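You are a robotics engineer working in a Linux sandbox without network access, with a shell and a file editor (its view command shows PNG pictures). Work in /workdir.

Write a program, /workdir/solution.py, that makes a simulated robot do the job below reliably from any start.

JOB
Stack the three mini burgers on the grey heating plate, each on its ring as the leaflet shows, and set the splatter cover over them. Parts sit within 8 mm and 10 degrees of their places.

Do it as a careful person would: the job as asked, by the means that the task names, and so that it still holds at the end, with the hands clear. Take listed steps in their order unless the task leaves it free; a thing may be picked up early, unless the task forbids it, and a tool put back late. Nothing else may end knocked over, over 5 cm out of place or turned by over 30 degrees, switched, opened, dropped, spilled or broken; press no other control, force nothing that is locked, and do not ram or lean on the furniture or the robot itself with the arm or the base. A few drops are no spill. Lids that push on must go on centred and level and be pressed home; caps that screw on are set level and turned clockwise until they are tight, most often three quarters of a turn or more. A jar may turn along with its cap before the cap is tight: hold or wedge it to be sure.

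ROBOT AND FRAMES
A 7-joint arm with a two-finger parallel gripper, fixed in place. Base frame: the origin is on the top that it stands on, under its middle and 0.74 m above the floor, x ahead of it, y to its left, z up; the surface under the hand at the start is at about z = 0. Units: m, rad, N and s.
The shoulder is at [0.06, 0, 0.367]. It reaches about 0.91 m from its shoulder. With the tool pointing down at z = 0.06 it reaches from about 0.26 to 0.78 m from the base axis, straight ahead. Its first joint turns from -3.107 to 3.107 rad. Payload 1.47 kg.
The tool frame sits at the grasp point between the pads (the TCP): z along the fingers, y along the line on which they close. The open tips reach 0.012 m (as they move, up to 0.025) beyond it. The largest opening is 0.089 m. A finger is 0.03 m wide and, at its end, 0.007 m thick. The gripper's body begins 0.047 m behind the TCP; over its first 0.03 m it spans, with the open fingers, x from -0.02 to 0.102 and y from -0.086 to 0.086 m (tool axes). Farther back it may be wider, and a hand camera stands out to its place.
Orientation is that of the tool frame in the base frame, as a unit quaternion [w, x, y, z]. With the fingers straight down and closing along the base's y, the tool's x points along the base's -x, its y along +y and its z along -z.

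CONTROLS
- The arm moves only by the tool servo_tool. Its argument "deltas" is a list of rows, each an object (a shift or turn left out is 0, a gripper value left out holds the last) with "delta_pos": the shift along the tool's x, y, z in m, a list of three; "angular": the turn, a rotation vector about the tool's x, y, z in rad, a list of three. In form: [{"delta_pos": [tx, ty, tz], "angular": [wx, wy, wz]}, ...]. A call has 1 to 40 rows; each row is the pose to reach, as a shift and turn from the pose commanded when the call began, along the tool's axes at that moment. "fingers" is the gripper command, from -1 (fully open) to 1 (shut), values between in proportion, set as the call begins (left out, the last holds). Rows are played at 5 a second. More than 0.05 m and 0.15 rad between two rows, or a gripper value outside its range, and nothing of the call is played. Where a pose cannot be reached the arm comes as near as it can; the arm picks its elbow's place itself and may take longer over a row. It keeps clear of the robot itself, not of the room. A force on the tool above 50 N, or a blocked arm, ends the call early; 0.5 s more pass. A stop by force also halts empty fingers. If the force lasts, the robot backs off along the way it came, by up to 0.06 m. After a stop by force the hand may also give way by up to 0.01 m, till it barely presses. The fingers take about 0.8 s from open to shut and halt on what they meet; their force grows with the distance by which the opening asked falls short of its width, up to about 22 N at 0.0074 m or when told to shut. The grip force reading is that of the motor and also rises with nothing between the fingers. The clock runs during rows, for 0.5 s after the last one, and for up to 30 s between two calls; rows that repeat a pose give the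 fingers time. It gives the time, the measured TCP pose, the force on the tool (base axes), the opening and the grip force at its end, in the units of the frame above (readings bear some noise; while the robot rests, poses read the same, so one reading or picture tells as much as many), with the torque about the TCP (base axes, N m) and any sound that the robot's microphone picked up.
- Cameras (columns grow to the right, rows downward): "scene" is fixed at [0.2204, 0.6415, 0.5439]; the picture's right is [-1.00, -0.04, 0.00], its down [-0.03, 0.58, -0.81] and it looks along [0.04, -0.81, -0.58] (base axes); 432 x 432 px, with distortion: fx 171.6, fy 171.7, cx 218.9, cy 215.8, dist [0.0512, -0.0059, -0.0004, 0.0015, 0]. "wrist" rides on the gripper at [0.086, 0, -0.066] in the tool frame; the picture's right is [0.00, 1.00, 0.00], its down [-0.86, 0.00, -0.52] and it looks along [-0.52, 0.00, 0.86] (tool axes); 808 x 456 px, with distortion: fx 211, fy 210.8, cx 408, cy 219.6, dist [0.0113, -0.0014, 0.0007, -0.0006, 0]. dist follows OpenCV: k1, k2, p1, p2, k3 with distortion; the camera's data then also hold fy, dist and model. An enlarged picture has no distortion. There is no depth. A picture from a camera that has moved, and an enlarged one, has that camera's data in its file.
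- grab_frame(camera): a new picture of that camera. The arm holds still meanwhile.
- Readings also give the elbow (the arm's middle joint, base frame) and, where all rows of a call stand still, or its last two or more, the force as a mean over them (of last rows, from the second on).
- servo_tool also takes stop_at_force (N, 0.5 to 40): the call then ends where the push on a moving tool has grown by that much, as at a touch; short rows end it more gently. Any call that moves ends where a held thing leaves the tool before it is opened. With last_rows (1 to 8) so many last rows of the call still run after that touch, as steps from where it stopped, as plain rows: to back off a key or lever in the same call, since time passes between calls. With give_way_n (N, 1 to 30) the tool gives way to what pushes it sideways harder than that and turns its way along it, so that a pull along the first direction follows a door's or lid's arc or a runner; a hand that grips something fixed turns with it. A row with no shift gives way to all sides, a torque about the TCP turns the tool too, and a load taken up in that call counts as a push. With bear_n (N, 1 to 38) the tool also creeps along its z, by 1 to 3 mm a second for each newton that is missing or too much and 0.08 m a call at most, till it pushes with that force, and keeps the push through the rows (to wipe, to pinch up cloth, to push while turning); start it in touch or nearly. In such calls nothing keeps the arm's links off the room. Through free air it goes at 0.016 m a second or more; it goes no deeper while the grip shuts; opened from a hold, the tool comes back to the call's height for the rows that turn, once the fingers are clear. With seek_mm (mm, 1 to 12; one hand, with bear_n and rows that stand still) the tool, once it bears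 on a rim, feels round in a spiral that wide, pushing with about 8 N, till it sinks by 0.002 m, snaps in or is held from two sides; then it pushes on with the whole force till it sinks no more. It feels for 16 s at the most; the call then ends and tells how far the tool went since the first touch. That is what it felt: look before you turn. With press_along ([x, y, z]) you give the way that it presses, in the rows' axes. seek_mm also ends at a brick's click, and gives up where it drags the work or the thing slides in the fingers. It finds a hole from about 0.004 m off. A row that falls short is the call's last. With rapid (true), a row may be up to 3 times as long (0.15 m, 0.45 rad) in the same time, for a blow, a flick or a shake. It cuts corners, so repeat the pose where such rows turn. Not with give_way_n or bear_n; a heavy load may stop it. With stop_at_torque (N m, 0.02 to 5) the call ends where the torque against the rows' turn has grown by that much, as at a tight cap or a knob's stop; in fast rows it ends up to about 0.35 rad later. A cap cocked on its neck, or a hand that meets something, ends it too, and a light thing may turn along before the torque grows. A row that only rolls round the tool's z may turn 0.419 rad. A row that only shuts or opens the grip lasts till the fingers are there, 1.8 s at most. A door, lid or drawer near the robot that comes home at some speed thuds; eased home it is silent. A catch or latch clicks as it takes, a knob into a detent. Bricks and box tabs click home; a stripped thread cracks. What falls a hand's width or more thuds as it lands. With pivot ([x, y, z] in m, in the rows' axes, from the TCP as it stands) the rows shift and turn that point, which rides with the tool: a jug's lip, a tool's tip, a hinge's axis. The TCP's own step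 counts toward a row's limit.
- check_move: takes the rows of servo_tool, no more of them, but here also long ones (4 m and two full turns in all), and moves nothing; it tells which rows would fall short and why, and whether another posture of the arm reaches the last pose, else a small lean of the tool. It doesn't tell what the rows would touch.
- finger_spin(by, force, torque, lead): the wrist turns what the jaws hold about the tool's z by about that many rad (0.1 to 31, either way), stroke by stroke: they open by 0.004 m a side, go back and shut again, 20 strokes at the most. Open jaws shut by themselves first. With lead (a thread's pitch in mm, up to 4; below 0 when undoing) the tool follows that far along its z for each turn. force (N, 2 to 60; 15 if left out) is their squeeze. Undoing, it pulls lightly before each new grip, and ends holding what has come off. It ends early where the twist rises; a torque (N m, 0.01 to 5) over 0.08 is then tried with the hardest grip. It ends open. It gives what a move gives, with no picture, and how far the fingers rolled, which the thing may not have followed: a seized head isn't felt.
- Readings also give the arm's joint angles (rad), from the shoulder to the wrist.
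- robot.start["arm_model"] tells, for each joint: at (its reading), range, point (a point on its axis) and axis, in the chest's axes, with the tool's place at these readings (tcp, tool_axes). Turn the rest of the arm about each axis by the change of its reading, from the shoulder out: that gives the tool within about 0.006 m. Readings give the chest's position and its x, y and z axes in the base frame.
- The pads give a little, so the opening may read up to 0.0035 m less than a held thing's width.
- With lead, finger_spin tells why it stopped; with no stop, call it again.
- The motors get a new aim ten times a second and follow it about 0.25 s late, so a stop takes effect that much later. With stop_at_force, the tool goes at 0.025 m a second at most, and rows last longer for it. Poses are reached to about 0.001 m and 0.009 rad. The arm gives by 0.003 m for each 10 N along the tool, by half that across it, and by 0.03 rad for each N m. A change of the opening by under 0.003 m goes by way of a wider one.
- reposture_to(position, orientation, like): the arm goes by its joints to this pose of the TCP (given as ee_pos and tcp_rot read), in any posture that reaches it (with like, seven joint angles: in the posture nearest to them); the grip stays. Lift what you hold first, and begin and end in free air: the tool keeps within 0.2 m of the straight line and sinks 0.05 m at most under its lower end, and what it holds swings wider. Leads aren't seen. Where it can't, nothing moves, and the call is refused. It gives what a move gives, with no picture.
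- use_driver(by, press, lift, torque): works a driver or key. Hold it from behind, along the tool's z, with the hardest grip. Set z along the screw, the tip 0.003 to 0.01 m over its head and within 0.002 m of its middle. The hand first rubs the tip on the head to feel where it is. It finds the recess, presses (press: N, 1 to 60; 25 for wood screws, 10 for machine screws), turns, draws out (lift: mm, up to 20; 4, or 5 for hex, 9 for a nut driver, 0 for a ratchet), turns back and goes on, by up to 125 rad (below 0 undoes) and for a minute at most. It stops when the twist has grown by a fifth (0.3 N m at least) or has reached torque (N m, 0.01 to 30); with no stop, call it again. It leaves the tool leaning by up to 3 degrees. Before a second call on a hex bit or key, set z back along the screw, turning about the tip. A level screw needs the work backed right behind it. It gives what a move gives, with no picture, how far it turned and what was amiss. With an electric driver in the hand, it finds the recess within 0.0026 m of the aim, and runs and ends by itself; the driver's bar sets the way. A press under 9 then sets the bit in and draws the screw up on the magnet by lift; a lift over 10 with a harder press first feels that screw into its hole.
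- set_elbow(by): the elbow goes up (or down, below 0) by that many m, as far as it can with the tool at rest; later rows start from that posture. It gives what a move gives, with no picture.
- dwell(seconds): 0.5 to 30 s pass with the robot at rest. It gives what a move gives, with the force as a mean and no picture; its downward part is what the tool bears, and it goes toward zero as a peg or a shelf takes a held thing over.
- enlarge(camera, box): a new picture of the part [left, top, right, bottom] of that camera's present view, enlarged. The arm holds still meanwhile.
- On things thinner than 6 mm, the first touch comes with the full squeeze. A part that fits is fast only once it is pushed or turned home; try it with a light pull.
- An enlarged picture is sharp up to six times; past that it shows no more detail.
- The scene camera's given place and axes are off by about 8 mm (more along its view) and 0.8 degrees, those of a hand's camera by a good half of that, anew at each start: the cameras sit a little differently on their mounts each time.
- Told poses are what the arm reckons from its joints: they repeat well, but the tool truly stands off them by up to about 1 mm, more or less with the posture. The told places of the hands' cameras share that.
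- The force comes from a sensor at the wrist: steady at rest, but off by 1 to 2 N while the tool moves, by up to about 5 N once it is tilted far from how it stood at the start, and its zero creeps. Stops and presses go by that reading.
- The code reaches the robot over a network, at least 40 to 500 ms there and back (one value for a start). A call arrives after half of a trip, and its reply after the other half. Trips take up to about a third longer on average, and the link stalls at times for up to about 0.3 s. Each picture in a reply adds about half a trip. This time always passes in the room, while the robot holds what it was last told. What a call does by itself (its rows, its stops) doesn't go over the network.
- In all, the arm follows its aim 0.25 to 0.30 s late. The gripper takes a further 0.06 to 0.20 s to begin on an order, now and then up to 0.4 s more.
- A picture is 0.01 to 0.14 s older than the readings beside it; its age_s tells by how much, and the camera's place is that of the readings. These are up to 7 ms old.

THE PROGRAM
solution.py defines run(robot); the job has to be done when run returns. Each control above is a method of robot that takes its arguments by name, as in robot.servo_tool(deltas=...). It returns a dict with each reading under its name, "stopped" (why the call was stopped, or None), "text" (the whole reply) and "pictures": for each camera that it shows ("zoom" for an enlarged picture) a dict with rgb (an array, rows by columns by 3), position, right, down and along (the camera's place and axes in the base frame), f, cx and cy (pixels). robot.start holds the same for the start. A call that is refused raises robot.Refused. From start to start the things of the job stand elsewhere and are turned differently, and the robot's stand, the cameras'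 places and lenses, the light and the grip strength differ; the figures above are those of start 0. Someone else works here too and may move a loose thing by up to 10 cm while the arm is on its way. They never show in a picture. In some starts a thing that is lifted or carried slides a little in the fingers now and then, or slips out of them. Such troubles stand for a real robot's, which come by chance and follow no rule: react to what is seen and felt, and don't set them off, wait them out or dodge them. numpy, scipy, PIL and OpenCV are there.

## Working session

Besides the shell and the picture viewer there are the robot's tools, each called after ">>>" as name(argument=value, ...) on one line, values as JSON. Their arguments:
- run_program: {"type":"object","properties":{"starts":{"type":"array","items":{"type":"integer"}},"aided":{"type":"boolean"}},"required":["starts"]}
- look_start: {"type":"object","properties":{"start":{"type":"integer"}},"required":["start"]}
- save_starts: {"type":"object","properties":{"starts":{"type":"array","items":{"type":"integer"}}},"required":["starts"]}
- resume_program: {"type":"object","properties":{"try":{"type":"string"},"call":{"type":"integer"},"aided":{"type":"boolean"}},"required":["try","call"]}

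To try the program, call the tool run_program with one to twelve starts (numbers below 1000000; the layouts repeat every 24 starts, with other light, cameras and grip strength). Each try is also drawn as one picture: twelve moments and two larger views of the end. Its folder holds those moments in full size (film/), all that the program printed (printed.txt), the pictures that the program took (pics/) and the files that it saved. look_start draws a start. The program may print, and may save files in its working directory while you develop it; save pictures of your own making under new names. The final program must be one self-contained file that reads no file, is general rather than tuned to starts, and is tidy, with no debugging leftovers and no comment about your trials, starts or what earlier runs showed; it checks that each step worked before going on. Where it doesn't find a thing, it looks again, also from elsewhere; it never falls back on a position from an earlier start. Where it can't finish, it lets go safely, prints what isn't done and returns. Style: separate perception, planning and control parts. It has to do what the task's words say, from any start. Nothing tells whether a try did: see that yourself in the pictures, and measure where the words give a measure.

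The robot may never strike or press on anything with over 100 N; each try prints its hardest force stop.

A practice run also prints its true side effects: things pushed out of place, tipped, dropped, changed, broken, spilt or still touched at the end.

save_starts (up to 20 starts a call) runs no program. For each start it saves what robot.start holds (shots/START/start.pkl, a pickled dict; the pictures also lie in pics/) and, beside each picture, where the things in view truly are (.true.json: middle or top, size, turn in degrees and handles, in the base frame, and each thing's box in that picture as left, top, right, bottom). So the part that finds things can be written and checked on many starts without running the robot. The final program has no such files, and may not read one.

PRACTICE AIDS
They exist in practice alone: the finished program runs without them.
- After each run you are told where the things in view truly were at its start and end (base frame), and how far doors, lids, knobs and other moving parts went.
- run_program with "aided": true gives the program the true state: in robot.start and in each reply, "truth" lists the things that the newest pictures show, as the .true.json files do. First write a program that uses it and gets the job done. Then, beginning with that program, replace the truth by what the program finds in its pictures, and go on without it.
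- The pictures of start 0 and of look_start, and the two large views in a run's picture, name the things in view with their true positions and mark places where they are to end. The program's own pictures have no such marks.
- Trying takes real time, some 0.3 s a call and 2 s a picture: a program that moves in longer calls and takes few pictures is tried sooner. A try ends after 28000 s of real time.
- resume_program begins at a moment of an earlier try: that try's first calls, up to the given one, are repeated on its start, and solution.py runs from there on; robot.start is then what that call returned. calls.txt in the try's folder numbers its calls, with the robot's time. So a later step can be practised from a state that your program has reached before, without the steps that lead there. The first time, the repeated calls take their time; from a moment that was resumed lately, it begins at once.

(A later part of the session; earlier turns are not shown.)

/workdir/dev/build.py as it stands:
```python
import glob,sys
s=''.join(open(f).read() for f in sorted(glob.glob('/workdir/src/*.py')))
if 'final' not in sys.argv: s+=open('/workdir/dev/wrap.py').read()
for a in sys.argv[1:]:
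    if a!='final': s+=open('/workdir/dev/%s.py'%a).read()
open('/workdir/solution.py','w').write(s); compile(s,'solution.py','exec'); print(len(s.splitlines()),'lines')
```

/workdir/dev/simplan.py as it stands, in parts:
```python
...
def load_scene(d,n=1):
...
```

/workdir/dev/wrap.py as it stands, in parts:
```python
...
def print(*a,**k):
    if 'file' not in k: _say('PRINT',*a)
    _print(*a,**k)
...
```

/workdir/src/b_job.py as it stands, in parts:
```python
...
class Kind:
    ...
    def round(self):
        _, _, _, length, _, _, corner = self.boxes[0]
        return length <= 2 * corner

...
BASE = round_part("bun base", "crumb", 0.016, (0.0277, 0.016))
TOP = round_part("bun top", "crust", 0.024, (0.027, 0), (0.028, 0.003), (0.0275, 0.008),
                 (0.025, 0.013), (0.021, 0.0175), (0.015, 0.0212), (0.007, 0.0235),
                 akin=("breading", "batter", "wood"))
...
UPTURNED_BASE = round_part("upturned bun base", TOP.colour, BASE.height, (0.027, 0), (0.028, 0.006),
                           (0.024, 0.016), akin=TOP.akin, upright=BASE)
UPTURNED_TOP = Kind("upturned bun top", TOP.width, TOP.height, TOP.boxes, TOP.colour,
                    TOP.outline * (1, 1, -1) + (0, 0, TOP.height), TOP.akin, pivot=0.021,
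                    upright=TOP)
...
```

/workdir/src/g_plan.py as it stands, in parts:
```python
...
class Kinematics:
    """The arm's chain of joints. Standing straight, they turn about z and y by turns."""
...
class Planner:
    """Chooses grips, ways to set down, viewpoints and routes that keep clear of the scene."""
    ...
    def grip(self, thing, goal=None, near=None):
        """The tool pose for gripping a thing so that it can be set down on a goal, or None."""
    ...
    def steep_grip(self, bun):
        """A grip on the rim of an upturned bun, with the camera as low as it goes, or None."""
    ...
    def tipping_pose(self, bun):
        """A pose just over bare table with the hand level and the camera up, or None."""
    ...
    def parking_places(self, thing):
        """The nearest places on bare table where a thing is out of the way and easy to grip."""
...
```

```bash
cd /workdir && cat > /tmp/t13.py <<'E'
exec(open('/workdir/dev/simplan.py').read())
class R: start=pickle.load(open('/workdir/shots/0/start.pkl','rb'))
K=Kinematics(R.start)
for l in open('/tmp/layouts.txt').read().split():
    run=os.path.basename(l); sc=load_scene('/workdir/runs/'+run,1); pl=Planner(K,sc)
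    tops=[t for t in sc.loose if t.kind is TOP]; bases=[t for t in sc.loose if t.kind is BASE]
    out=[]
    for ts,k in ((tops,UPTURNED_TOP),(bases,UPTURNED_BASE)):
        s=''
        for t in ts:
            old=t.kind; t.kind=k; s+='gG'[pl.steep_grip(t) is not None]+'tT'[pl.tipping_pose(t) is not None]+' '; t.kind=old
        out.append(s)
    print(run,min(len(pl.parking_places(t)) for t in sc.loose),len(pl.parking_places(sc.cover)),[p[:2,3].round(2) for p in pl.parking_places(sc.cover)[:1]],*out,flush=True)
E
python /tmp/t13.py; awk 'length>100{print FILENAME": "FNR}' src/*.py; python dev/build.py exp_upturn
```

```text
028_start216 5 5 [array([ 0.05, -0.61])] GT GT GT  GT GT GT 
028_start217 5 5 [array([ 0.05, -0.35])] GT GT GT  GT GT GT 
028_start218 5 0 [] GT GT GT  GT GT GT 
028_start219 5 5 [array([0.05, 0.42])] GT GT GT  GT GT GT 
028_start220 5 4 [array([0.48, 0.45])] GT GT GT  GT GT GT 
028_start221 5 4 [array([0.6 , 0.21])] GT GT GT  GT GT GT 
025_start150 5 4 [array([0.5 , 0.38])] GT GT GT  GT GT GT 
024_start127 5 5 [array([ 0.32, -0.24])] GT GT GT  gT GT GT 
025_start152 5 0 [] GT GT GT  GT GT GT 
025_start153 5 5 [array([0.61, 0.18])] GT GT GT  GT GT GT 
025_start154 5 5 [array([0.61, 0.18])] GT GT GT  GT GT GT 
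022_start59 5 0 [] GT GT GT  GT GT GT 
024_start132 5 0 [] GT GT GT  GT GT GT 
025_start157 5 1 [array([0.45, 0.48])] GT GT GT  GT GT GT 
024_start134 5 0 [] GT GT GT  GT GT GT 
025_start159 5 0 [] GT GT GT  GT GT GT 
028_start232 5 1 [array([0.44, 0.06])] GT GT GT  GT GT GT 
024_start137 5 5 [array([0.58, 0.22])] GT GT GT  GT GT gT 
022_start114 5 0 [] GT GT Gt  GT GT GT 
025_start163 5 5 [array([0.53, 0.32])] GT GT GT  GT GT GT 
028_start212 5 5 [array([ 0.61, -0.21])] GT GT GT  GT GT GT 
028_start213 5 3 [array([0.61, 0.27])] GT GT GT  GT GT GT 
028_start214 5 1 [array([ 0.58, -0.34])] GT GT GT  GT GT GT 
028_start215 5 0 [] GT GT GT  GT Gt GT 
2238 lines
```

```bash
cd /workdir && cat > /tmp/t14.py <<'E'
exec(open('/workdir/dev/simplan.py').read())
class R: start=pickle.load(open('/workdir/shots/0/start.pkl','rb'))
K=Kinematics(R.start); out=[]
for l in open('/tmp/layouts.txt').read().split():
    run=os.path.basename(l); sc=load_scene('/workdir/runs/'+run,1); pl=Planner(K,sc)
    a=len(pl.parking_places(sc.cover)); sc.loose=[t for t in sc.loose if t.kind is TOP]
    P=pl.parking_places(sc.cover); out.append('%d/%d/%s'%(a,len(P),any(pl.grip(sc.cover,p) is not None for p in P)))
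print(out)
E
python /tmp/t14.py; grep -n -A16 "def parking_places" src/g_plan.py
```

```text
['5/5/True', '5/5/True', '0/5/True', '5/5/True', '4/5/True', '4/5/True', '4/5/True', '5/5/True', '0/5/True', '5/5/True', '5/5/True', '0/4/True', '0/5/True', '1/2/True', '0/5/True', '0/3/True', '1/4/True', '5/5/True', '0/4/True', '5/5/True', '5/5/True', '3/5/True', '1/5/True', '0/3/True']
324:    def parking_places(self, thing):
325-        """The nearest places on bare table where a thing is out of the way and easy to grip."""
326-        inland = cv2.distanceTransform(self.scene.table.astype(np.uint8), cv2.DIST_L2, 5) * CELL
327-        cells = CELLS[::4, ::4][inland[::4, ::4] > max(0.12, thing.kind.extent)]
328-        radius = np.linalg.norm(cells[:, :2] - SHOULDER, axis=1)
329-        cells = cells[(radius > 0.25) & (radius < 0.62) & (cells[:, 0] > 0)]
330-        _, _, _, length, width, height, _ = thing.kind.boxes[0]
331-        turn = level_pose(0, 0, 0, yaw_of(thing.pose))
332-        spine = transform(turn, lattice(np.linspace(-0.5, 0.5, 5) * (length - width), [0], [0.002]))
333-        room = np.min([other.distance(cells[:, None] + spine).min(1) - width / 2
334-                       - 0.05 * (max(height, other.kind.height) > 0.05)
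335-                       for other in self.scene.things(but=thing)], axis=0)
336-        cost = np.linalg.norm(cells - thing.pose[:3, 3], axis=1) + 20 * np.maximum(0, 0.032 - room)
337-        return [shifted(turn, cells[index]) for index in cost.argsort()[:40:8] if room[index] > 0]
338-
339-    def line_is_clear(self, start, goal, opening, load):
340-        """Whether a straight way is no tighter than its ends, or wide enough anyway."""
```

>>> run_program(starts=[312,314,315,317,318,319,320,321,322,323], aided=true)

```text
start 312: the program ran to its end; ended at 787 s after 478 calls; force stops 0; side effects: none; picture: runs/034_start312/film.png
truly, at the start (base frame, m): heating plate middle [0.273, -0.2, 0.007], turned -90.0 degrees; mini bun base middle [0.201, 0.058, 0.018], turned -53.0 degrees; mini patty middle [0.234, -0.513, 0.016], turned -97.0 degrees; cheddar square middle [0.414, -0.608, 0.02], turned -90.0 degrees; tomato slice middle [0.435, -0.699, 0.005], turned -73.0 degrees; mini bun top middle [0.406, 0.161, 0.017], turned 80.0 degrees; mini bun base middle [0.524, 0.268, 0.008], turned 62.0 degrees; mini patty middle [0.558, -0.449, 0.006], turned 68.0 degrees; cheddar square middle [0.414, -0.52, 0.02], turned -90.0 degrees; mini patty middle [0.276, -0.401, 0.016], turned -161.0 degrees; mini bun top middle [0.433, 0.026, 0.012], turned 93.0 degrees; mini bun base middle [0.185, 0.306, 0.015], turned 153.0 degrees; chicken fillet middle [0.178, -0.3, 0.008], turned -145.0 degrees; onion ring middle [0.32, -0.683, 0.006], turned -179.0 degrees; cheddar square middle [0.414, -0.432, 0.02], turned -90.0 degrees; mini bun top middle [0.292, 0.02, 0.02], turned 167.0 degrees
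truly, at the end (base frame, m): heating plate middle [0.273, -0.2, 0.007], turned -90.0 degrees; mini bun base middle [0.272, -0.116, 0.014], turned -174.0 degrees; mini patty middle [0.274, -0.115, 0.028], turned -67.0 degrees; cheddar square middle [0.273, -0.287, 0.051], turned -89.0 degrees; mini bun top middle [0.273, -0.286, 0.065], turned 35.0 degrees; mini bun base middle [0.273, -0.287, 0.014], turned -19.0 degrees; mini patty middle [0.273, -0.199, 0.044], turned 68.0 degrees; cheddar square middle [0.273, -0.114, 0.036], turned 4.0 degrees; mini patty middle [0.272, -0.2, 0.028], turned -146.0 degrees; mini bun top middle [0.274, -0.201, 0.062], turned 64.0 degrees; mini bun base middle [0.273, -0.201, 0.014], turned 120.0 degrees; chicken fillet middle [0.273, -0.286, 0.029], turned 154.0 degrees; onion ring middle [0.274, -0.285, 0.043], turned -150.0 degrees; cheddar square middle [0.273, -0.2, 0.036], turned 0.0 degrees; mini bun top middle [0.273, -0.115, 0.059], turned 75.0 degrees; splatter cover middle [0.273, -0.201, 0.057], turned -90.0 degrees
Done: the three burgers are stacked and covered.

start 314: the program ran to its end; ended at 982 s after 587 calls; force stops 0; side effects: none; picture: runs/034_start314/film.png
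truly, at the start (base frame, m): heating plate middle [0.236, -0.125, 0.007], turned -90.0 degrees; mini bun base middle [0.295, 0.051, 0.018], turned 162.0 degrees; mini patty middle [0.29, -0.584, 0.016], turned 87.0 degrees; cheddar square middle [0.452, -0.551, 0.02], turned -86.0 degrees; tomato slice middle [0.088, -0.269, 0.005], turned -18.0 degrees; mini bun top middle [0.22, 0.216, 0.022], turned 162.0 degrees; mini bun base middle [0.425, 0.056, 0.008], turned 67.0 degrees; mini patty middle [0.302, -0.418, 0.016], turned -79.0 degrees; cheddar square middle [0.445, -0.463, 0.02], turned -86.0 degrees; mini patty middle [0.235, -0.131, 0.012], turned 122.0 degrees; mini bun top middle [0.434, 0.155, 0.012], turned -151.0 degrees; mini bun base middle [0.49, 0.308, 0.008], turned -157.0 degrees; chicken fillet middle [0.258, -0.235, 0.014], turned 90.0 degrees; onion ring middle [0.064, -0.483, 0.006], turned -86.0 degrees; cheddar square middle [0.439, -0.375, 0.02], turned -86.0 degrees; mini bun top middle [0.213, 0.348, 0.018], turned 76.0 degrees
truly, at the end (base frame, m): heating plate middle [0.236, -0.125, 0.007], turned -90.0 degrees; mini bun base middle [0.237, -0.039, 0.014], turned 117.0 degrees; mini patty middle [0.237, -0.126, 0.044], turned 101.0 degrees; cheddar square middle [0.237, -0.209, 0.051], turned -90.0 degrees; tomato slice middle [0.239, -0.039, 0.042], turned 58.0 degrees; mini bun top middle [0.236, -0.211, 0.065], turned -17.0 degrees; mini bun base middle [0.237, -0.126, 0.014], turned -23.0 degrees; mini patty middle [0.236, -0.039, 0.028], turned -39.0 degrees; cheddar square middle [0.237, -0.039, 0.036], turned -93.0 degrees; mini patty middle [0.236, -0.125, 0.028], turned 107.0 degrees; mini bun top middle [0.236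, -0.039, 0.059], turned 104.0 degrees; mini bun base middle [0.238, -0.212, 0.014], turned -33.0 degrees; chicken fillet middle [0.237, -0.211, 0.029], turned 120.0 degrees; cheddar square middle [0.236, -0.125, 0.036], turned 0.0 degrees; mini bun top middle [0.235, -0.126, 0.062], turned 4.0 degrees; splatter cover middle [0.236, -0.126, 0.057], turned -90.0 degrees
Trouble: the patty is not in the hand.
Trouble: the patty is not where it was.
Trouble: the onion ring is not in the hand.
Trouble: the patty is not in the hand.
Trouble: no part for the next step can be found or gripped.
Done: the three burgers are stacked and covered.

start 315: the program ran to its end; ended at 1176 s after 647 calls; force stops 0; side effects: none; picture: runs/034_start315/film.png
truly, at the start (base frame, m): heating plate middle [0.275, 0.061, 0.007], turned -94.0 degrees; mini bun base middle [0.234, 0.286, 0.018], turned -90.0 degrees; mini patty middle [0.442, -0.446, 0.006], turned 70.0 degrees; cheddar square middle [0.414, -0.358, 0.02], turned -90.0 degrees; tomato slice middle [0.531, -0.373, 0.005], turned 64.0 degrees; mini bun top middle [0.467, 0.299, 0.012], turned -132.0 degrees; mini bun base middle [0.557, 0.425, 0.008], turned -82.0 degrees; mini patty middle [0.061, -0.27, 0.006], turned -156.0 degrees; cheddar square middle [0.414, -0.27, 0.02], turned -90.0 degrees; mini patty middle [0.191, -0.182, 0.014], turned 128.0 degrees; mini bun top middle [0.266, 0.061, 0.018], turned -79.0 degrees; mini bun base middle [0.241, 0.572, 0.008], turned 127.0 degrees; chicken fillet middle [0.55, -0.166, 0.008], turned -124.0 degrees; onion ring middle [0.316, -0.299, 0.016], turned 39.0 degrees; cheddar square middle [0.414, -0.182, 0.02], turned -90.0 degrees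; mini bun top middle [0.362, 0.585, 0.012], turned 21.0 degrees
truly, at the end (base frame, m): heating plate middle [0.275, 0.061, 0.007], turned -94.0 degrees; mini bun base middle [0.281, 0.147, 0.014], turned -138.0 degrees; mini patty middle [0.274, 0.061, 0.044], turned 141.0 degrees; cheddar square middle [0.272, -0.025, 0.051], turned -6.0 degrees; mini bun top middle [0.275, 0.062, 0.062], turned 132.0 degrees; mini bun base middle [0.276, 0.062, 0.014], turned -60.0 degrees; mini patty middle [0.28, 0.147, 0.028], turned -39.0 degrees; cheddar square middle [0.281, 0.148, 0.036], turned -7.0 degrees; mini patty middle [0.275, 0.06, 0.028], turned 171.0 degrees; mini bun top middle [0.28, 0.147, 0.059], turned -63.0 degrees; mini bun base middle [0.271, -0.025, 0.014], turned 145.0 degrees; chicken fillet middle [0.271, -0.025, 0.029], turned -67.0 degrees; onion ring middle [0.27, -0.025, 0.043], turned 96.0 degrees; cheddar square middle [0.273, 0.061, 0.036], turned -6.0 degrees; mini bun top middle [0.271, -0.025, 0.065], turned -82.0 degrees; splatter cover middle [0.275, 0.061, 0.057], turned -94.0 degrees
Trouble: the bun top is not where it was.
Trouble: the bun base is not where it was set down.
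Trouble: the bun base is not where it was.
Trouble: the upturned bun top is not in the hand.
Done: the three burgers are stacked and covered.

start 317: the program ran to its end; ended at 1077 s after 573 calls; force stops 0; side effects: none; picture: runs/034_start317/film.png
truly, at the start (base frame, m): heating plate middle [0.276, -0.246, 0.007], turned -95.0 degrees; mini bun base middle [0.234, 0.028, 0.018], turned -13.0 degrees; mini patty middle [0.125, -0.608, 0.006], turned -173.0 degrees; cheddar square middle [0.414, -0.658, 0.02], turned -90.0 degrees; tomato slice middle [0.089, -0.514, 0.005], turned -165.0 degrees; mini bun top middle [0.3, -0.186, 0.018], turned 73.0 degrees; mini bun base middle [0.424, 0.219, 0.018], turned 163.0 degrees; mini patty middle [0.332, -0.572, 0.016], turned -123.0 degrees; cheddar square middle [0.414, -0.57, 0.02], turned -90.0 degrees; mini patty middle [0.318, -0.677, 0.016], turned -167.0 degrees; mini bun top middle [0.401, 0.076, 0.022], turned -99.0 degrees; mini bun base middle [0.473, -0.014, 0.008], turned 38.0 degrees; chicken fillet middle [0.244, -0.332, 0.016], turned -5.0 degrees; onion ring middle [0.519, -0.532, 0.006], turned -139.0 degrees; cheddar square middle [0.414, -0.482, 0.02], turned -90.0 degrees; mini bun top middle [0.346, 0.254, 0.018], turned 23.0 degrees
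truly, at the end (base frame, m): heating plate middle [0.276, -0.246, 0.007], turned -95.0 degrees; mini bun base middle [0.283, -0.161, 0.014], turned -80.0 degrees; mini patty middle [0.282, -0.161, 0.028], turned -147.0 degrees; cheddar square middle [0.268, -0.332, 0.051], turned -5.0 degrees; mini bun top middle [0.276, -0.246, 0.062], turned -40.0 degrees; mini bun base middle [0.269, -0.332, 0.014], turned 142.0 degrees; mini patty middle [0.276, -0.246, 0.028], turned -127.0 degrees; cheddar square middle [0.284, -0.16, 0.036], turned -4.0 degrees; mini patty middle [0.275, -0.246, 0.044], turned -135.0 degrees; mini bun top middle [0.283, -0.161, 0.059], turned 72.0 degrees; mini bun base middle [0.276, -0.246, 0.014], turned -57.0 degrees; chicken fillet middle [0.269, -0.333, 0.029], turned -54.0 degrees; cheddar square middle [0.274, -0.244, 0.036], turned -95.0 degrees; mini bun top middle [0.268, -0.332, 0.065], turned -98.0 degrees; splatter cover middle [0.277, -0.246, 0.057], turned -94.0 degrees; leaflet middle [0.655, -0.231, 0.133], turned -91.0 degrees
Trouble: no part for the next step can be found or gripped.
Trouble: the upturned bun base is not in the hand.
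Trouble: the cheddar square is not in the hand.
Trouble: the patty is not in the hand.
Done: the three burgers are stacked and covered.

start 318: the program ran to its end; ended at 506 s after 277 calls; force stops 0; side effects: none; picture: runs/034_start318/film.png
truly, at the start (base frame, m): heating plate middle [0.254, -0.143, 0.007], turned -93.0 degrees; mini bun base middle [0.276, -0.228, 0.016], turned 15.0 degrees; mini patty middle [0.32, -0.693, 0.006], turned 75.0 degrees; cheddar square middle [0.414, -0.558, 0.02], turned -90.0 degrees; tomato slice middle [0.231, -0.586, 0.015], turned 87.0 degrees; mini bun top middle [0.222, 0.078, 0.021], turned 25.0 degrees; mini bun base middle [0.421, 0.128, 0.008], turned 138.0 degrees; mini patty middle [0.501, -0.441, 0.006], turned 166.0 degrees; cheddar square middle [0.414, -0.47, 0.02], turned -90.0 degrees; mini patty middle [0.199, -0.344, 0.016], turned 65.0 degrees; mini bun top middle [0.271, -0.049, 0.018], turned -93.0 degrees; mini bun base middle [0.236, 0.232, 0.018], turned 150.0 degrees; chicken fillet middle [0.563, -0.347, 0.008], turned -168.0 degrees; onion ring middle [0.193, -0.461, 0.015], turned 31.0 degrees; cheddar square middle [0.414, -0.382, 0.02], turned -90.0 degrees; mini bun top middle [0.327, 0.282, 0.022], turned 170.0 degrees
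truly, at the end (base frame, m): heating plate middle [0.254, -0.143, 0.007], turned -93.0 degrees; mini bun base middle [0.249, -0.228, 0.014], turned -36.0 degrees; mini patty middle [0.32, -0.693, 0.006], turned 75.0 degrees; cheddar square middle [0.414, -0.558, 0.02], turned -90.0 degrees; tomato slice middle [0.231, -0.586, 0.015], turned 87.0 degrees; mini bun top middle [0.222, 0.078, 0.021], turned 25.0 degrees; mini bun base middle [0.416, 0.13, 0.008], turned 9.0 degrees; mini patty middle [0.501, -0.441, 0.006], turned 166.0 degrees; cheddar square middle [0.414, -0.47, 0.02], turned -90.0 degrees; mini patty middle [0.199, -0.344, 0.016], turned 65.0 degrees; mini bun top middle [0.116, -0.256, 0.012], turned 162.0 degrees; mini bun base middle [0.259, -0.058, 0.014], turned 72.0 degrees; chicken fillet middle [0.563, -0.347, 0.008], turned -168.0 degrees; onion ring middle [0.193, -0.461, 0.015], turned 31.0 degrees; cheddar square middle [0.414, -0.382, 0.02], turned -90.0 degrees; mini bun top middle [0.394, 0.231, 0.012], turned -177.0 degrees
Trouble: the upturned bun base lies the other way up.
Trouble: no part for the next step can be found or gripped.
Trouble: the upturned bun base lies the other way up.
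Trouble: no part for the next step can be found or gripped.
Trouble: the upturned bun base lies the other way up.
Trouble: no part for the next step can be found or gripped.
Trouble: the upturned bun base lies the other way up.
Trouble: no part for the next step can be found or gripped.
Not done: burger 1 lacks patty, cheddar square, tomato slice, bun top.
Not done: burger 2 lacks bun base, patty, cheddar square, patty, bun top.
Not done: burger 3 lacks chicken fillet, onion ring, cheddar square, bun top.
Not done: the cover is not in its place.

start 319: the program ran to its end; ended at 681 s after 470 calls; force stops 0; side effects: none; picture: runs/034_start319/film.png
truly, at the start (base frame, m): heating plate middle [0.328, 0.113, 0.007], turned 146.0 degrees; mini bun base middle [0.306, 0.254, 0.008], turned 30.0 degrees; mini patty middle [0.681, -0.298, 0.006], turned -67.0 degrees; cheddar square middle [0.687, -0.102, 0.02], turned -45.0 degrees; tomato slice middle [0.752, 0.017, 0.005], turned -56.0 degrees; mini bun top middle [0.297, 0.417, 0.012], turned 134.0 degrees; mini bun base middle [0.028, 0.313, 0.018], turned -44.0 degrees; mini patty middle [0.569, -0.276, 0.016], turned -48.0 degrees; cheddar square middle [0.625, -0.039, 0.02], turned -45.0 degrees; mini patty middle [0.276, -0.009, 0.006], turned 8.0 degrees; mini bun top middle [0.29, 0.151, 0.018], turned 135.0 degrees; mini bun base middle [-0.042, 0.465, 0.008], turned 36.0 degrees; chicken fillet middle [0.391, -0.07, 0.015], turned 148.0 degrees; onion ring middle [0.601, -0.191, 0.016], turned 38.0 degrees; cheddar square middle [0.563, 0.023, 0.02], turned -45.0 degrees; mini bun top middle [0.19, 0.464, 0.012], turned -139.0 degrees
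truly, at the end (base frame, m): heating plate middle [0.329, 0.113, 0.007], turned 146.0 degrees; mini bun base middle [0.329, 0.113, 0.014], turned 40.0 degrees; mini patty middle [0.329, 0.112, 0.044], turned 20.0 degrees; cheddar square middle [0.259, 0.162, 0.051], turned 55.0 degrees; tomato slice middle [0.401, 0.064, 0.042], turned -46.0 degrees; mini bun top middle [0.26, 0.161, 0.065], turned 175.0 degrees; mini bun base middle [0.259, 0.162, 0.014], turned -79.0 degrees; mini patty middle [0.4, 0.064, 0.028], turned -8.0 degrees; cheddar square middle [0.33, 0.113, 0.036], turned 58.0 degrees; mini patty middle [0.329, 0.113, 0.028], turned 49.0 degrees; mini bun top middle [0.4, 0.064, 0.059], turned 101.0 degrees; mini bun base middle [0.4, 0.065, 0.014], turned -56.0 degrees; chicken fillet middle [0.259, 0.162, 0.029], turned -148.0 degrees; cheddar square middle [0.4, 0.063, 0.036], turned -36.0 degrees; mini bun top middle [0.329, 0.113, 0.062], turned 86.0 degrees; splatter cover middle [0.328, 0.111, 0.057], turned 145.0 degrees
Done: the three burgers are stacked and covered.

start 320: the program ran to its end; ended at 805 s after 530 calls; force stops 0; side effects: none; picture: runs/034_start320/film.png
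truly, at the start (base frame, m): heating plate middle [0.311, -0.204, 0.007], turned -89.0 degrees; mini bun base middle [0.264, 0.004, 0.018], turned 175.0 degrees; mini patty middle [0.216, -0.67, 0.012], turned 71.0 degrees; cheddar square middle [0.414, -0.608, 0.02], turned -90.0 degrees; tomato slice middle [0.528, -0.509, 0.005], turned 67.0 degrees; mini bun top middle [0.317, -0.219, 0.018], turned 144.0 degrees; mini bun base middle [0.55, 0.218, 0.008], turned -104.0 degrees; mini patty middle [0.178, -0.514, 0.012], turned 117.0 degrees; cheddar square middle [0.414, -0.52, 0.02], turned -90.0 degrees; mini patty middle [0.173, -0.277, 0.006], turned -34.0 degrees; mini bun top middle [0.432, 0.126, 0.012], turned -47.0 degrees; mini bun base middle [0.222, 0.137, 0.018], turned -174.0 degrees; chicken fillet middle [0.487, -0.708, 0.008], turned -168.0 degrees; onion ring middle [0.321, -0.556, 0.016], turned 47.0 degrees; cheddar square middle [0.414, -0.432, 0.02], turned -90.0 degrees; mini bun top middle [0.261, 0.257, 0.022], turned -69.0 degrees
truly, at the end (base frame, m): heating plate middle [0.311, -0.204, 0.007], turned -89.0 degrees; mini bun base middle [0.311, -0.118, 0.014], turned 132.0 degrees; cheddar square middle [0.313, -0.29, 0.051], turned -90.0 degrees; mini bun top middle [0.313, -0.29, 0.065], turned 129.0 degrees; mini bun base middle [0.312, -0.29, 0.014], turned -56.0 degrees; mini patty middle [0.308, -0.118, 0.028], turned 134.0 degrees; cheddar square middle [0.31, -0.118, 0.036], turned 1.0 degrees; mini patty middle [0.311, -0.203, 0.028], turned -17.0 degrees; mini bun top middle [0.31, -0.118, 0.059], turned -92.0 degrees; mini bun base middle [0.311, -0.204, 0.014], turned 82.0 degrees; chicken fillet middle [0.312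, -0.289, 0.029], turned -152.0 degrees; cheddar square middle [0.312, -0.204, 0.036], turned 1.0 degrees; mini bun top middle [0.312, -0.204, 0.062], turned -124.0 degrees; splatter cover middle [0.311, -0.205, 0.057], turned 91.0 degrees; leaflet middle [0.655, -0.176, 0.133], turned -96.0 degrees; fillings board middle [0.328, -0.52, 0.009], turned -90.0 degrees
Trouble: the upturned bun base lies the other way up.
Trouble: the upturned bun base lies the other way up.
Trouble: no part for the next step can be found or gripped.
Trouble: the upturned bun base lies the other way up.
Trouble: no part for the next step can be found or gripped.
Done: the three burgers are stacked and covered.

start 321: the program ran to its end; ended at 1205 s after 758 calls; force stops 0; side effects: none; picture: runs/034_start321/film.png
truly, at the start (base frame, m): heating plate middle [0.291, -0.199, 0.007], turned -86.0 degrees; mini bun base middle [0.262, 0.097, 0.018], turned 89.0 degrees; mini patty middle [0.248, -0.521, 0.016], turned 134.0 degrees; cheddar square middle [0.414, -0.608, 0.02], turned -90.0 degrees; tomato slice middle [0.184, -0.644, 0.011], turned -177.0 degrees; mini bun top middle [0.297, -0.107, 0.018], turned 45.0 degrees; mini bun base middle [0.466, 0.016, 0.008], turned 1.0 degrees; mini patty middle [0.116, -0.166, 0.006], turned -32.0 degrees; cheddar square middle [0.414, -0.52, 0.02], turned -90.0 degrees; mini patty middle [0.09, -0.47, 0.006], turned 154.0 degrees; mini bun top middle [0.453, 0.128, 0.012], turned -105.0 degrees; mini bun base middle [0.205, 0.281, 0.018], turned -147.0 degrees; chicken fillet middle [0.278, -0.661, 0.016], turned -131.0 degrees; onion ring middle [0.537, -0.605, 0.006], turned -20.0 degrees; cheddar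 square middle [0.414, -0.432, 0.02], turned -90.0 degrees; mini bun top middle [0.297, 0.196, 0.022], turned -62.0 degrees
truly, at the end (base frame, m): heating plate middle [0.291, -0.199, 0.007], turned -86.0 degrees; mini bun base middle [0.284, -0.115, 0.014], turned -13.0 degrees; mini patty middle [0.289, -0.199, 0.028], turned -173.0 degrees; cheddar square middle [0.296, -0.286, 0.051], turned -86.0 degrees; tomato slice middle [0.286, -0.114, 0.042], turned 157.0 degrees; mini bun top middle [0.296, -0.286, 0.065], turned 48.0 degrees; mini bun base middle [0.291, -0.2, 0.014], turned -100.0 degrees; mini patty middle [0.285, -0.115, 0.028], turned -16.0 degrees; cheddar square middle [0.285, -0.114, 0.036], turned 6.0 degrees; mini patty middle [0.29, -0.199, 0.044], turned -158.0 degrees; mini bun top middle [0.286, -0.113, 0.059], turned 123.0 degrees; mini bun base middle [0.296, -0.286, 0.014], turned 96.0 degrees; chicken fillet middle [0.295, -0.284, 0.029], turned -90.0 degrees; onion ring middle [0.295, -0.284, 0.043], turned -32.0 degrees; cheddar square middle [0.29, -0.199, 0.036], turned 1.0 degrees; mini bun top middle [0.5, 0.124, 0.012], turned -163.0 degrees
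Trouble: the bun base is not in the hand.
Trouble: the bun top is not in the hand.
Trouble: the bun top is not in the hand.
Trouble: the bun top is not where it was.
Trouble: no part for the next step can be found or gripped.
Trouble: no part for the next step can be found or gripped.
Trouble: no part for the next step can be found or gripped.
Trouble: no part for the next step can be found or gripped.
Trouble: no part for the next step can be found or gripped.
Trouble: no part for the next step can be found or gripped.
Not done: burger 2 lacks bun top.
Not done: the cover is not in its place.

start 322: the program ran to its end; ended at 1029 s after 615 calls; force stops 0; side effects: none; picture: runs/034_start322/film.png
truly, at the start (base frame, m): heating plate middle [0.292, -0.255, 0.007], turned -90.0 degrees; mini bun base middle [0.503, -0.022, 0.008], turned 179.0 degrees; mini patty middle [0.252, -0.748, 0.014], turned -171.0 degrees; cheddar square middle [0.432, -0.68, 0.02], turned -86.0 degrees; tomato slice middle [0.529, -0.461, 0.005], turned 175.0 degrees; mini bun top middle [0.24, 0.002, 0.022], turned 22.0 degrees; mini bun base middle [0.343, -0.002, 0.018], turned 171.0 degrees; mini patty middle [0.186, -0.49, 0.012], turned 168.0 degrees; cheddar square middle [0.426, -0.592, 0.02], turned -86.0 degrees; mini patty middle [0.292, -0.144, 0.013], turned 180.0 degrees; mini bun top middle [0.402, 0.122, 0.019], turned -157.0 degrees; mini bun base middle [0.277, 0.28, 0.008], turned 99.0 degrees; chicken fillet middle [0.138, -0.293, 0.008], turned 117.0 degrees; onion ring middle [0.079, -0.614, 0.006], turned 72.0 degrees; cheddar square middle [0.42, -0.505, 0.02], turned -86.0 degrees; mini bun top middle [0.38, 0.21, 0.022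], turned 17.0 degrees
truly, at the end (base frame, m): heating plate middle [0.292, -0.255, 0.007], turned -90.0 degrees; mini bun base middle [0.293, -0.258, 0.014], turned 120.0 degrees; cheddar square middle [0.292, -0.342, 0.051], turned -91.0 degrees; tomato slice middle [0.293, -0.171, 0.042], turned -93.0 degrees; mini bun top middle [0.292, -0.257, 0.062], turned 52.0 degrees; mini bun base middle [0.292, -0.169, 0.014], turned 126.0 degrees; mini patty middle [0.292, -0.169, 0.028], turned 129.0 degrees; cheddar square middle [0.294, -0.169, 0.036], turned -1.0 degrees; mini patty middle [0.292, -0.256, 0.028], turned -132.0 degrees; mini bun top middle [0.292, -0.17, 0.059], turned 171.0 degrees; mini bun base middle [0.293, -0.343, 0.014], turned 8.0 degrees; chicken fillet middle [0.292, -0.341, 0.029], turned 146.0 degrees; cheddar square middle [0.292, -0.257, 0.036], turned -90.0 degrees; mini bun top middle [0.291, -0.341, 0.065], turned -86.0 degrees; splatter cover middle [0.293, -0.255, 0.057], turned -91.0 degrees; leaflet middle [0.673, -0.263, 0.133], turned -90.0 degrees
Trouble: the bun base is not in the hand.
Trouble: the tomato slice is not in the hand.
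Trouble: the tomato slice is not where it was.
Trouble: the patty is not in the hand.
Trouble: the patty is not where it was.
Trouble: the splatter cover is not in the hand.
Done: the three burgers are stacked and covered.

start 323: the program ran to its end; ended at 853 s after 508 calls; force stops 0; side effects: none; picture: runs/034_start323/film.png
truly, at the start (base frame, m): heating plate middle [0.291, 0.065, 0.007], turned -43.0 degrees; mini bun base middle [0.165, 0.224, 0.018], turned 130.0 degrees; mini patty middle [0.339, -0.009, 0.012], turned 44.0 degrees; cheddar square middle [0.687, -0.102, 0.02], turned -45.0 degrees; tomato slice middle [0.783, 0.01, 0.005], turned 85.0 degrees; mini bun top middle [0.286, 0.354, 0.012], turned 9.0 degrees; mini bun base middle [0.005, 0.249, 0.018], turned 5.0 degrees; mini patty middle [0.676, -0.261, 0.006], turned -104.0 degrees; cheddar square middle [0.625, -0.039, 0.02], turned -45.0 degrees; mini patty middle [0.282, 0.068, 0.012], turned -61.0 degrees; mini bun top middle [0.07, 0.569, 0.012], turned -154.0 degrees; mini bun base middle [-0.046, 0.46, 0.008], turned -4.0 degrees; chicken fillet middle [0.287, -0.112, 0.008], turned 54.0 degrees; onion ring middle [0.45, -0.298, 0.006], turned 112.0 degrees; cheddar square middle [0.563, 0.023, 0.02], turned -45.0 degrees; mini bun top middle [0.214, 0.434, 0.012], turned 110.0 degrees
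truly, at the end (base frame, m): heating plate middle [0.291, 0.065, 0.007], turned -43.0 degrees; mini bun base middle [0.229, 0.125, 0.014], turned 72.0 degrees; mini patty middle [0.229, 0.124, 0.028], turned 46.0 degrees; cheddar square middle [0.355, 0.008, 0.051], turned -42.0 degrees; tomato slice middle [0.229, 0.124, 0.042], turned -153.0 degrees; mini bun top middle [0.228, 0.123, 0.059], turned -47.0 degrees; mini bun base middle [0.291, 0.065, 0.014], turned -83.0 degrees; mini patty middle [0.291, 0.065, 0.044], turned -102.0 degrees; cheddar square middle [0.229, 0.124, 0.036], turned 47.0 degrees; mini patty middle [0.291, 0.065, 0.028], turned -60.0 degrees; mini bun top middle [0.355, 0.007, 0.065], turned -20.0 degrees; mini bun base middle [0.354, 0.007, 0.014], turned -106.0 degrees; chicken fillet middle [0.355, 0.007, 0.029], turned 72.0 degrees; cheddar square middle [0.292, 0.066, 0.036], turned 47.0 degrees; mini bun top middle [0.293, 0.065, 0.062], turned 129.0 degrees; splatter cover middle [0.294, 0.064, 0.057], turned -43.0 degrees
Done: the three burgers are stacked and covered.
```

```bash
cd /workdir; grep -n -B3 -A3 "other way up" runs/034_start318/dev.txt | cut -c1-170 | head -24; echo; grep -n -A22 "bun top is not in the hand" runs/034_start321/dev.txt | cut -c1-170 | head -50; python - <<'E'
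import cv2,numpy as np
a=[cv2.imread('runs/034_start%d/film.png'%s)[600:] for s in (318,321)]
cv2.imwrite('pics/v.png',np.vstack(a))
E
```

```text
37- 263.5 #143 approach raised sups []
38- 263.5 #143 turn_over raised sups []
39- 263.5 #143 turn_over raised sups []
40: 263.5 PRINT Trouble: the upturned bun base lies the other way up.
41- 263.5 MOVE bun base [ 0.277 -0.228  0.008] -> [ 0.2494 -0.2296  0.006 ]
42- 269.6 #146 find bun base 1 True at [ 0.2767 -0.2284  0.0173] tilt 7 ERR [ 0.7 -0.4  1.3] true tilt 6 sup 1.00 sight 1.00
43- 273.9 #149 find bun base 1 True at [ 0.277  -0.2283  0.0171] tilt 8 ERR [ 1.  -0.3  1.1] true tilt 6 sup 0.98 sight 1.00
--
80- 413.7 #229 approach raised sups []
81- 413.7 #229 turn_over raised sups []
82- 413.7 #229 turn_over raised sups []
83: 413.7 PRINT Trouble: the upturned bun base lies the other way up.
84- 413.7 #229 next_move raised sups []
85- 413.7 PRINT Trouble: no part for the next step can be found or gripped.
86- 444.8 SURVEY 13 plate at [ 0.2537 -0.1437  0.0065] tilt 0 ERR [-0.3 -0.7 -0.5] true tilt 0 yawerr 0.2 mount [ 0.0017 -0.0038  0.0122] [-0.0075 -0.0005  0.001 ]
--
89- 456.8 #251 approach raised sups []
90- 456.8 #251 turn_over raised sups []
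91- 456.8 #251 turn_over raised sups []
92: 456.8 PRINT Trouble: the upturned bun base lies the other way up.
93- 456.8 #251 next_move raised sups []
94- 456.8 PRINT Trouble: no part for the next step can be found or gripped.
95- 487.8 SURVEY 13 plate at [ 0.2538 -0.1437  0.0065] tilt 0 ERR [-0.2 -0.7 -0.5] true tilt 0 yawerr 0.2 mount [ 0.0017 -0.0038  0.0122] [-0.0075 -0.0005  0.001 ]
--

216: 699.0 PRINT Trouble: the bun top is not in the hand.
217- 699.0 MOVE bun top [0.434 0.091 0.   ] -> [ 0.2842 -0.1144  0.047 ]
218- 701.7 #466 find bun top 1 True at [0.4385 0.083  0.0121] tilt 0 ERR [-0.5 -1.   0.1] true tilt 0 sup 1.00 sight 1.00
219- 704.7 #469 find bun top 1 True at [0.4382 0.0829 0.0122] tilt 0 ERR [-0.8 -1.1  0.2] true tilt 0 sup 1.00 sight 1.00
220- 704.7 #469 find bun top 2 True at [0.4384 0.0829 0.0124] tilt 0 ERR [-0.6 -1.1  0.4] true tilt 0 sup 1.00 sight 1.00
221- 704.7 grip twist -0.21 lean 0.00 in hand [ 0.  -0.  24.1]
222- 711.7 squeeze 0.0520 0.052 1.2
223- 716.7 #477 held [ 2.2  0.5 25. ] w 0.052 g 0.9 at [ 0.2874 -0.1159  0.1088] tilt 3 ERR [ 1.4 -1.9  2.8] true tilt 4 sup 1.00 sight 0.47
224- 716.7 place False tomato slice [-0.9  0.9] turn 0.000 sup 0.92 sight 0.59
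225- 723.2 #479 STOP servo_tool stopped in row 9: the held thing left the tool; the commanded pose is now the measured one None [-0.3, -0.4, 1.6]
226- 723.2 short 0.0009
227- 724.5 let go twist -1.31 [-0.74  0.09  0.13  2.96 -0.74  0.09  1.9 ] [-0.3, -0.2, 0.8]
228- 726.4 #482 find bun top 1 True at [ 0.2852 -0.1134  0.0585] tilt 0 ERR [-0.8 -0.4 -0.5] true tilt 0 sup 0.78 sight 1.00
229- 726.4 adopted bun top
230- 726.4 MOVE bun top [0.397 0.245 0.004] -> [ 0.2895 -0.2002  0.05  ]
231- 730.1 #485 find bun top 1 True at [0.3943 0.2489 0.0121] tilt 0 ERR [-0.7 -1.1  0.1] true tilt 0 sup 0.97 sight 1.00
232- 733.0 #488 find bun top 1 True at [0.395  0.2485 0.0122] tilt 0 ERR [ 0.  -1.5  0.2] true tilt 0 sup 0.88 sight 1.00
233- 733.0 #488 find bun top 2 True at [0.3947 0.2486 0.0123] tilt 0 ERR [-0.3 -1.4  0.3] true tilt 0 sup 0.92 sight 1.00
234- 733.0 grip twist -0.64 lean 0.00 in hand [-0.   0.  24.1]
235- 740.1 squeeze 0.0520 0.0524 1.0
236- 747.1 #496 STOP reposture_to the held thing left the tool; the commanded pose is now the measured one None [-0.6, -1.6, 0.6]
237- 753.7 let go twist -0.57 [-0.14  0.04 -0.04  2.68  0.    0.42  0.57] [-0.4, -0.3, 0.7]
238: 753.7 PRINT Trouble: the bun top is not in the hand.
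239- 753.7 MOVE splatter cover [ 0.427 -0.201  0.   ] -> [0.516 0.144 0.   ]
240- 774.2 #504 find splatter cover 1 True at [ 0.4272 -0.2003  0.052 ] tilt 0 sup 0.74 sight 1.00
241- 777.4 #507 find splatter cover 1 True at [ 0.4274 -0.2007  0.0527] tilt 0 sup 0.78 sight 0.90
242- 777.4 #507 find splatter cover 2 True at [ 0.4274 -0.2005  0.0528] tilt 0 sup 0.77 sight 0.95
243- 777.4 grip twist 0.50 lean -0.00 in hand [  0.    0.  107.4]
244- 784.4 squeeze 0.0200 0.024 9.8
245- 793.0 #517 held [  0.2  -0.4 108.5] w 0.024 g 9.6 at [0.5162 0.1443 0.1407] tilt 1 sup 0.84 sight 0.88
246- 798.9 let go twist -0.27 [ 0.3   0.41  0.    2.22 -0.01  0.51  0.28] [-0.1, -0.2, 1.1]
247- 800.1 #523 find splatter cover 1 True at [0.5155 0.1436 0.0526] tilt 0 sup 0.96 sight 0.91
248- 800.1 MOVE bun top [ 0.405 -0.061  0.   ] -> [ 0.2895 -0.2002  0.05  ]
249- 803.1 #526 find bun top 1 False at [ 0.4052 -0.0612  0.012 ] tilt 0 ERR [119.2  51.8 -47. ] true tilt 0 sups [0.0, 0.0]
250- 803.1 #526 approach raised sups []
251- 803.1 PRINT Trouble: the bun top is not where it was.
252- 871.0 SURVEY 0 plate at [ 0.2896 -0.2     0.0065] tilt 0 ERR [-1.4 -1.  -0.5] true tilt 0 yawerr -0.5 mount [ 0.002  -0.001   0.0003] [ 0.0009 -0.0033 -0.005 ]
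253- 871.0 TILTS []
254- 871.0 #566 next_move raised sups []
255- 871.0 PRINT Trouble: no part for the next step can be found or gripped.
256- 937.7 SURVEY 0 plate at [ 0.2895 -0.1999  0.0065] tilt 0 ERR [-1.5 -0.9 -0.5] true tilt 0 yawerr -0.5 mount [ 0.002  -0.001   0.0003] [ 0.0009 -0.0033 -0.005 ]
257- 937.7 TILTS []
258- 937.7 #604 next_move raised sups []
259- 937.7 PRINT Trouble: no part for the next step can be found or gripped.
260-1001.9 SURVEY 0 plate at [ 0.2895 -0.2001  0.0065] tilt 0 ERR [-1.5 -1.1 -0.5] true tilt 0 yawerr -0.5 mount [ 0.002  -0.001   0.0003] [ 0.0009 -0.0033 -0.005 ]
```

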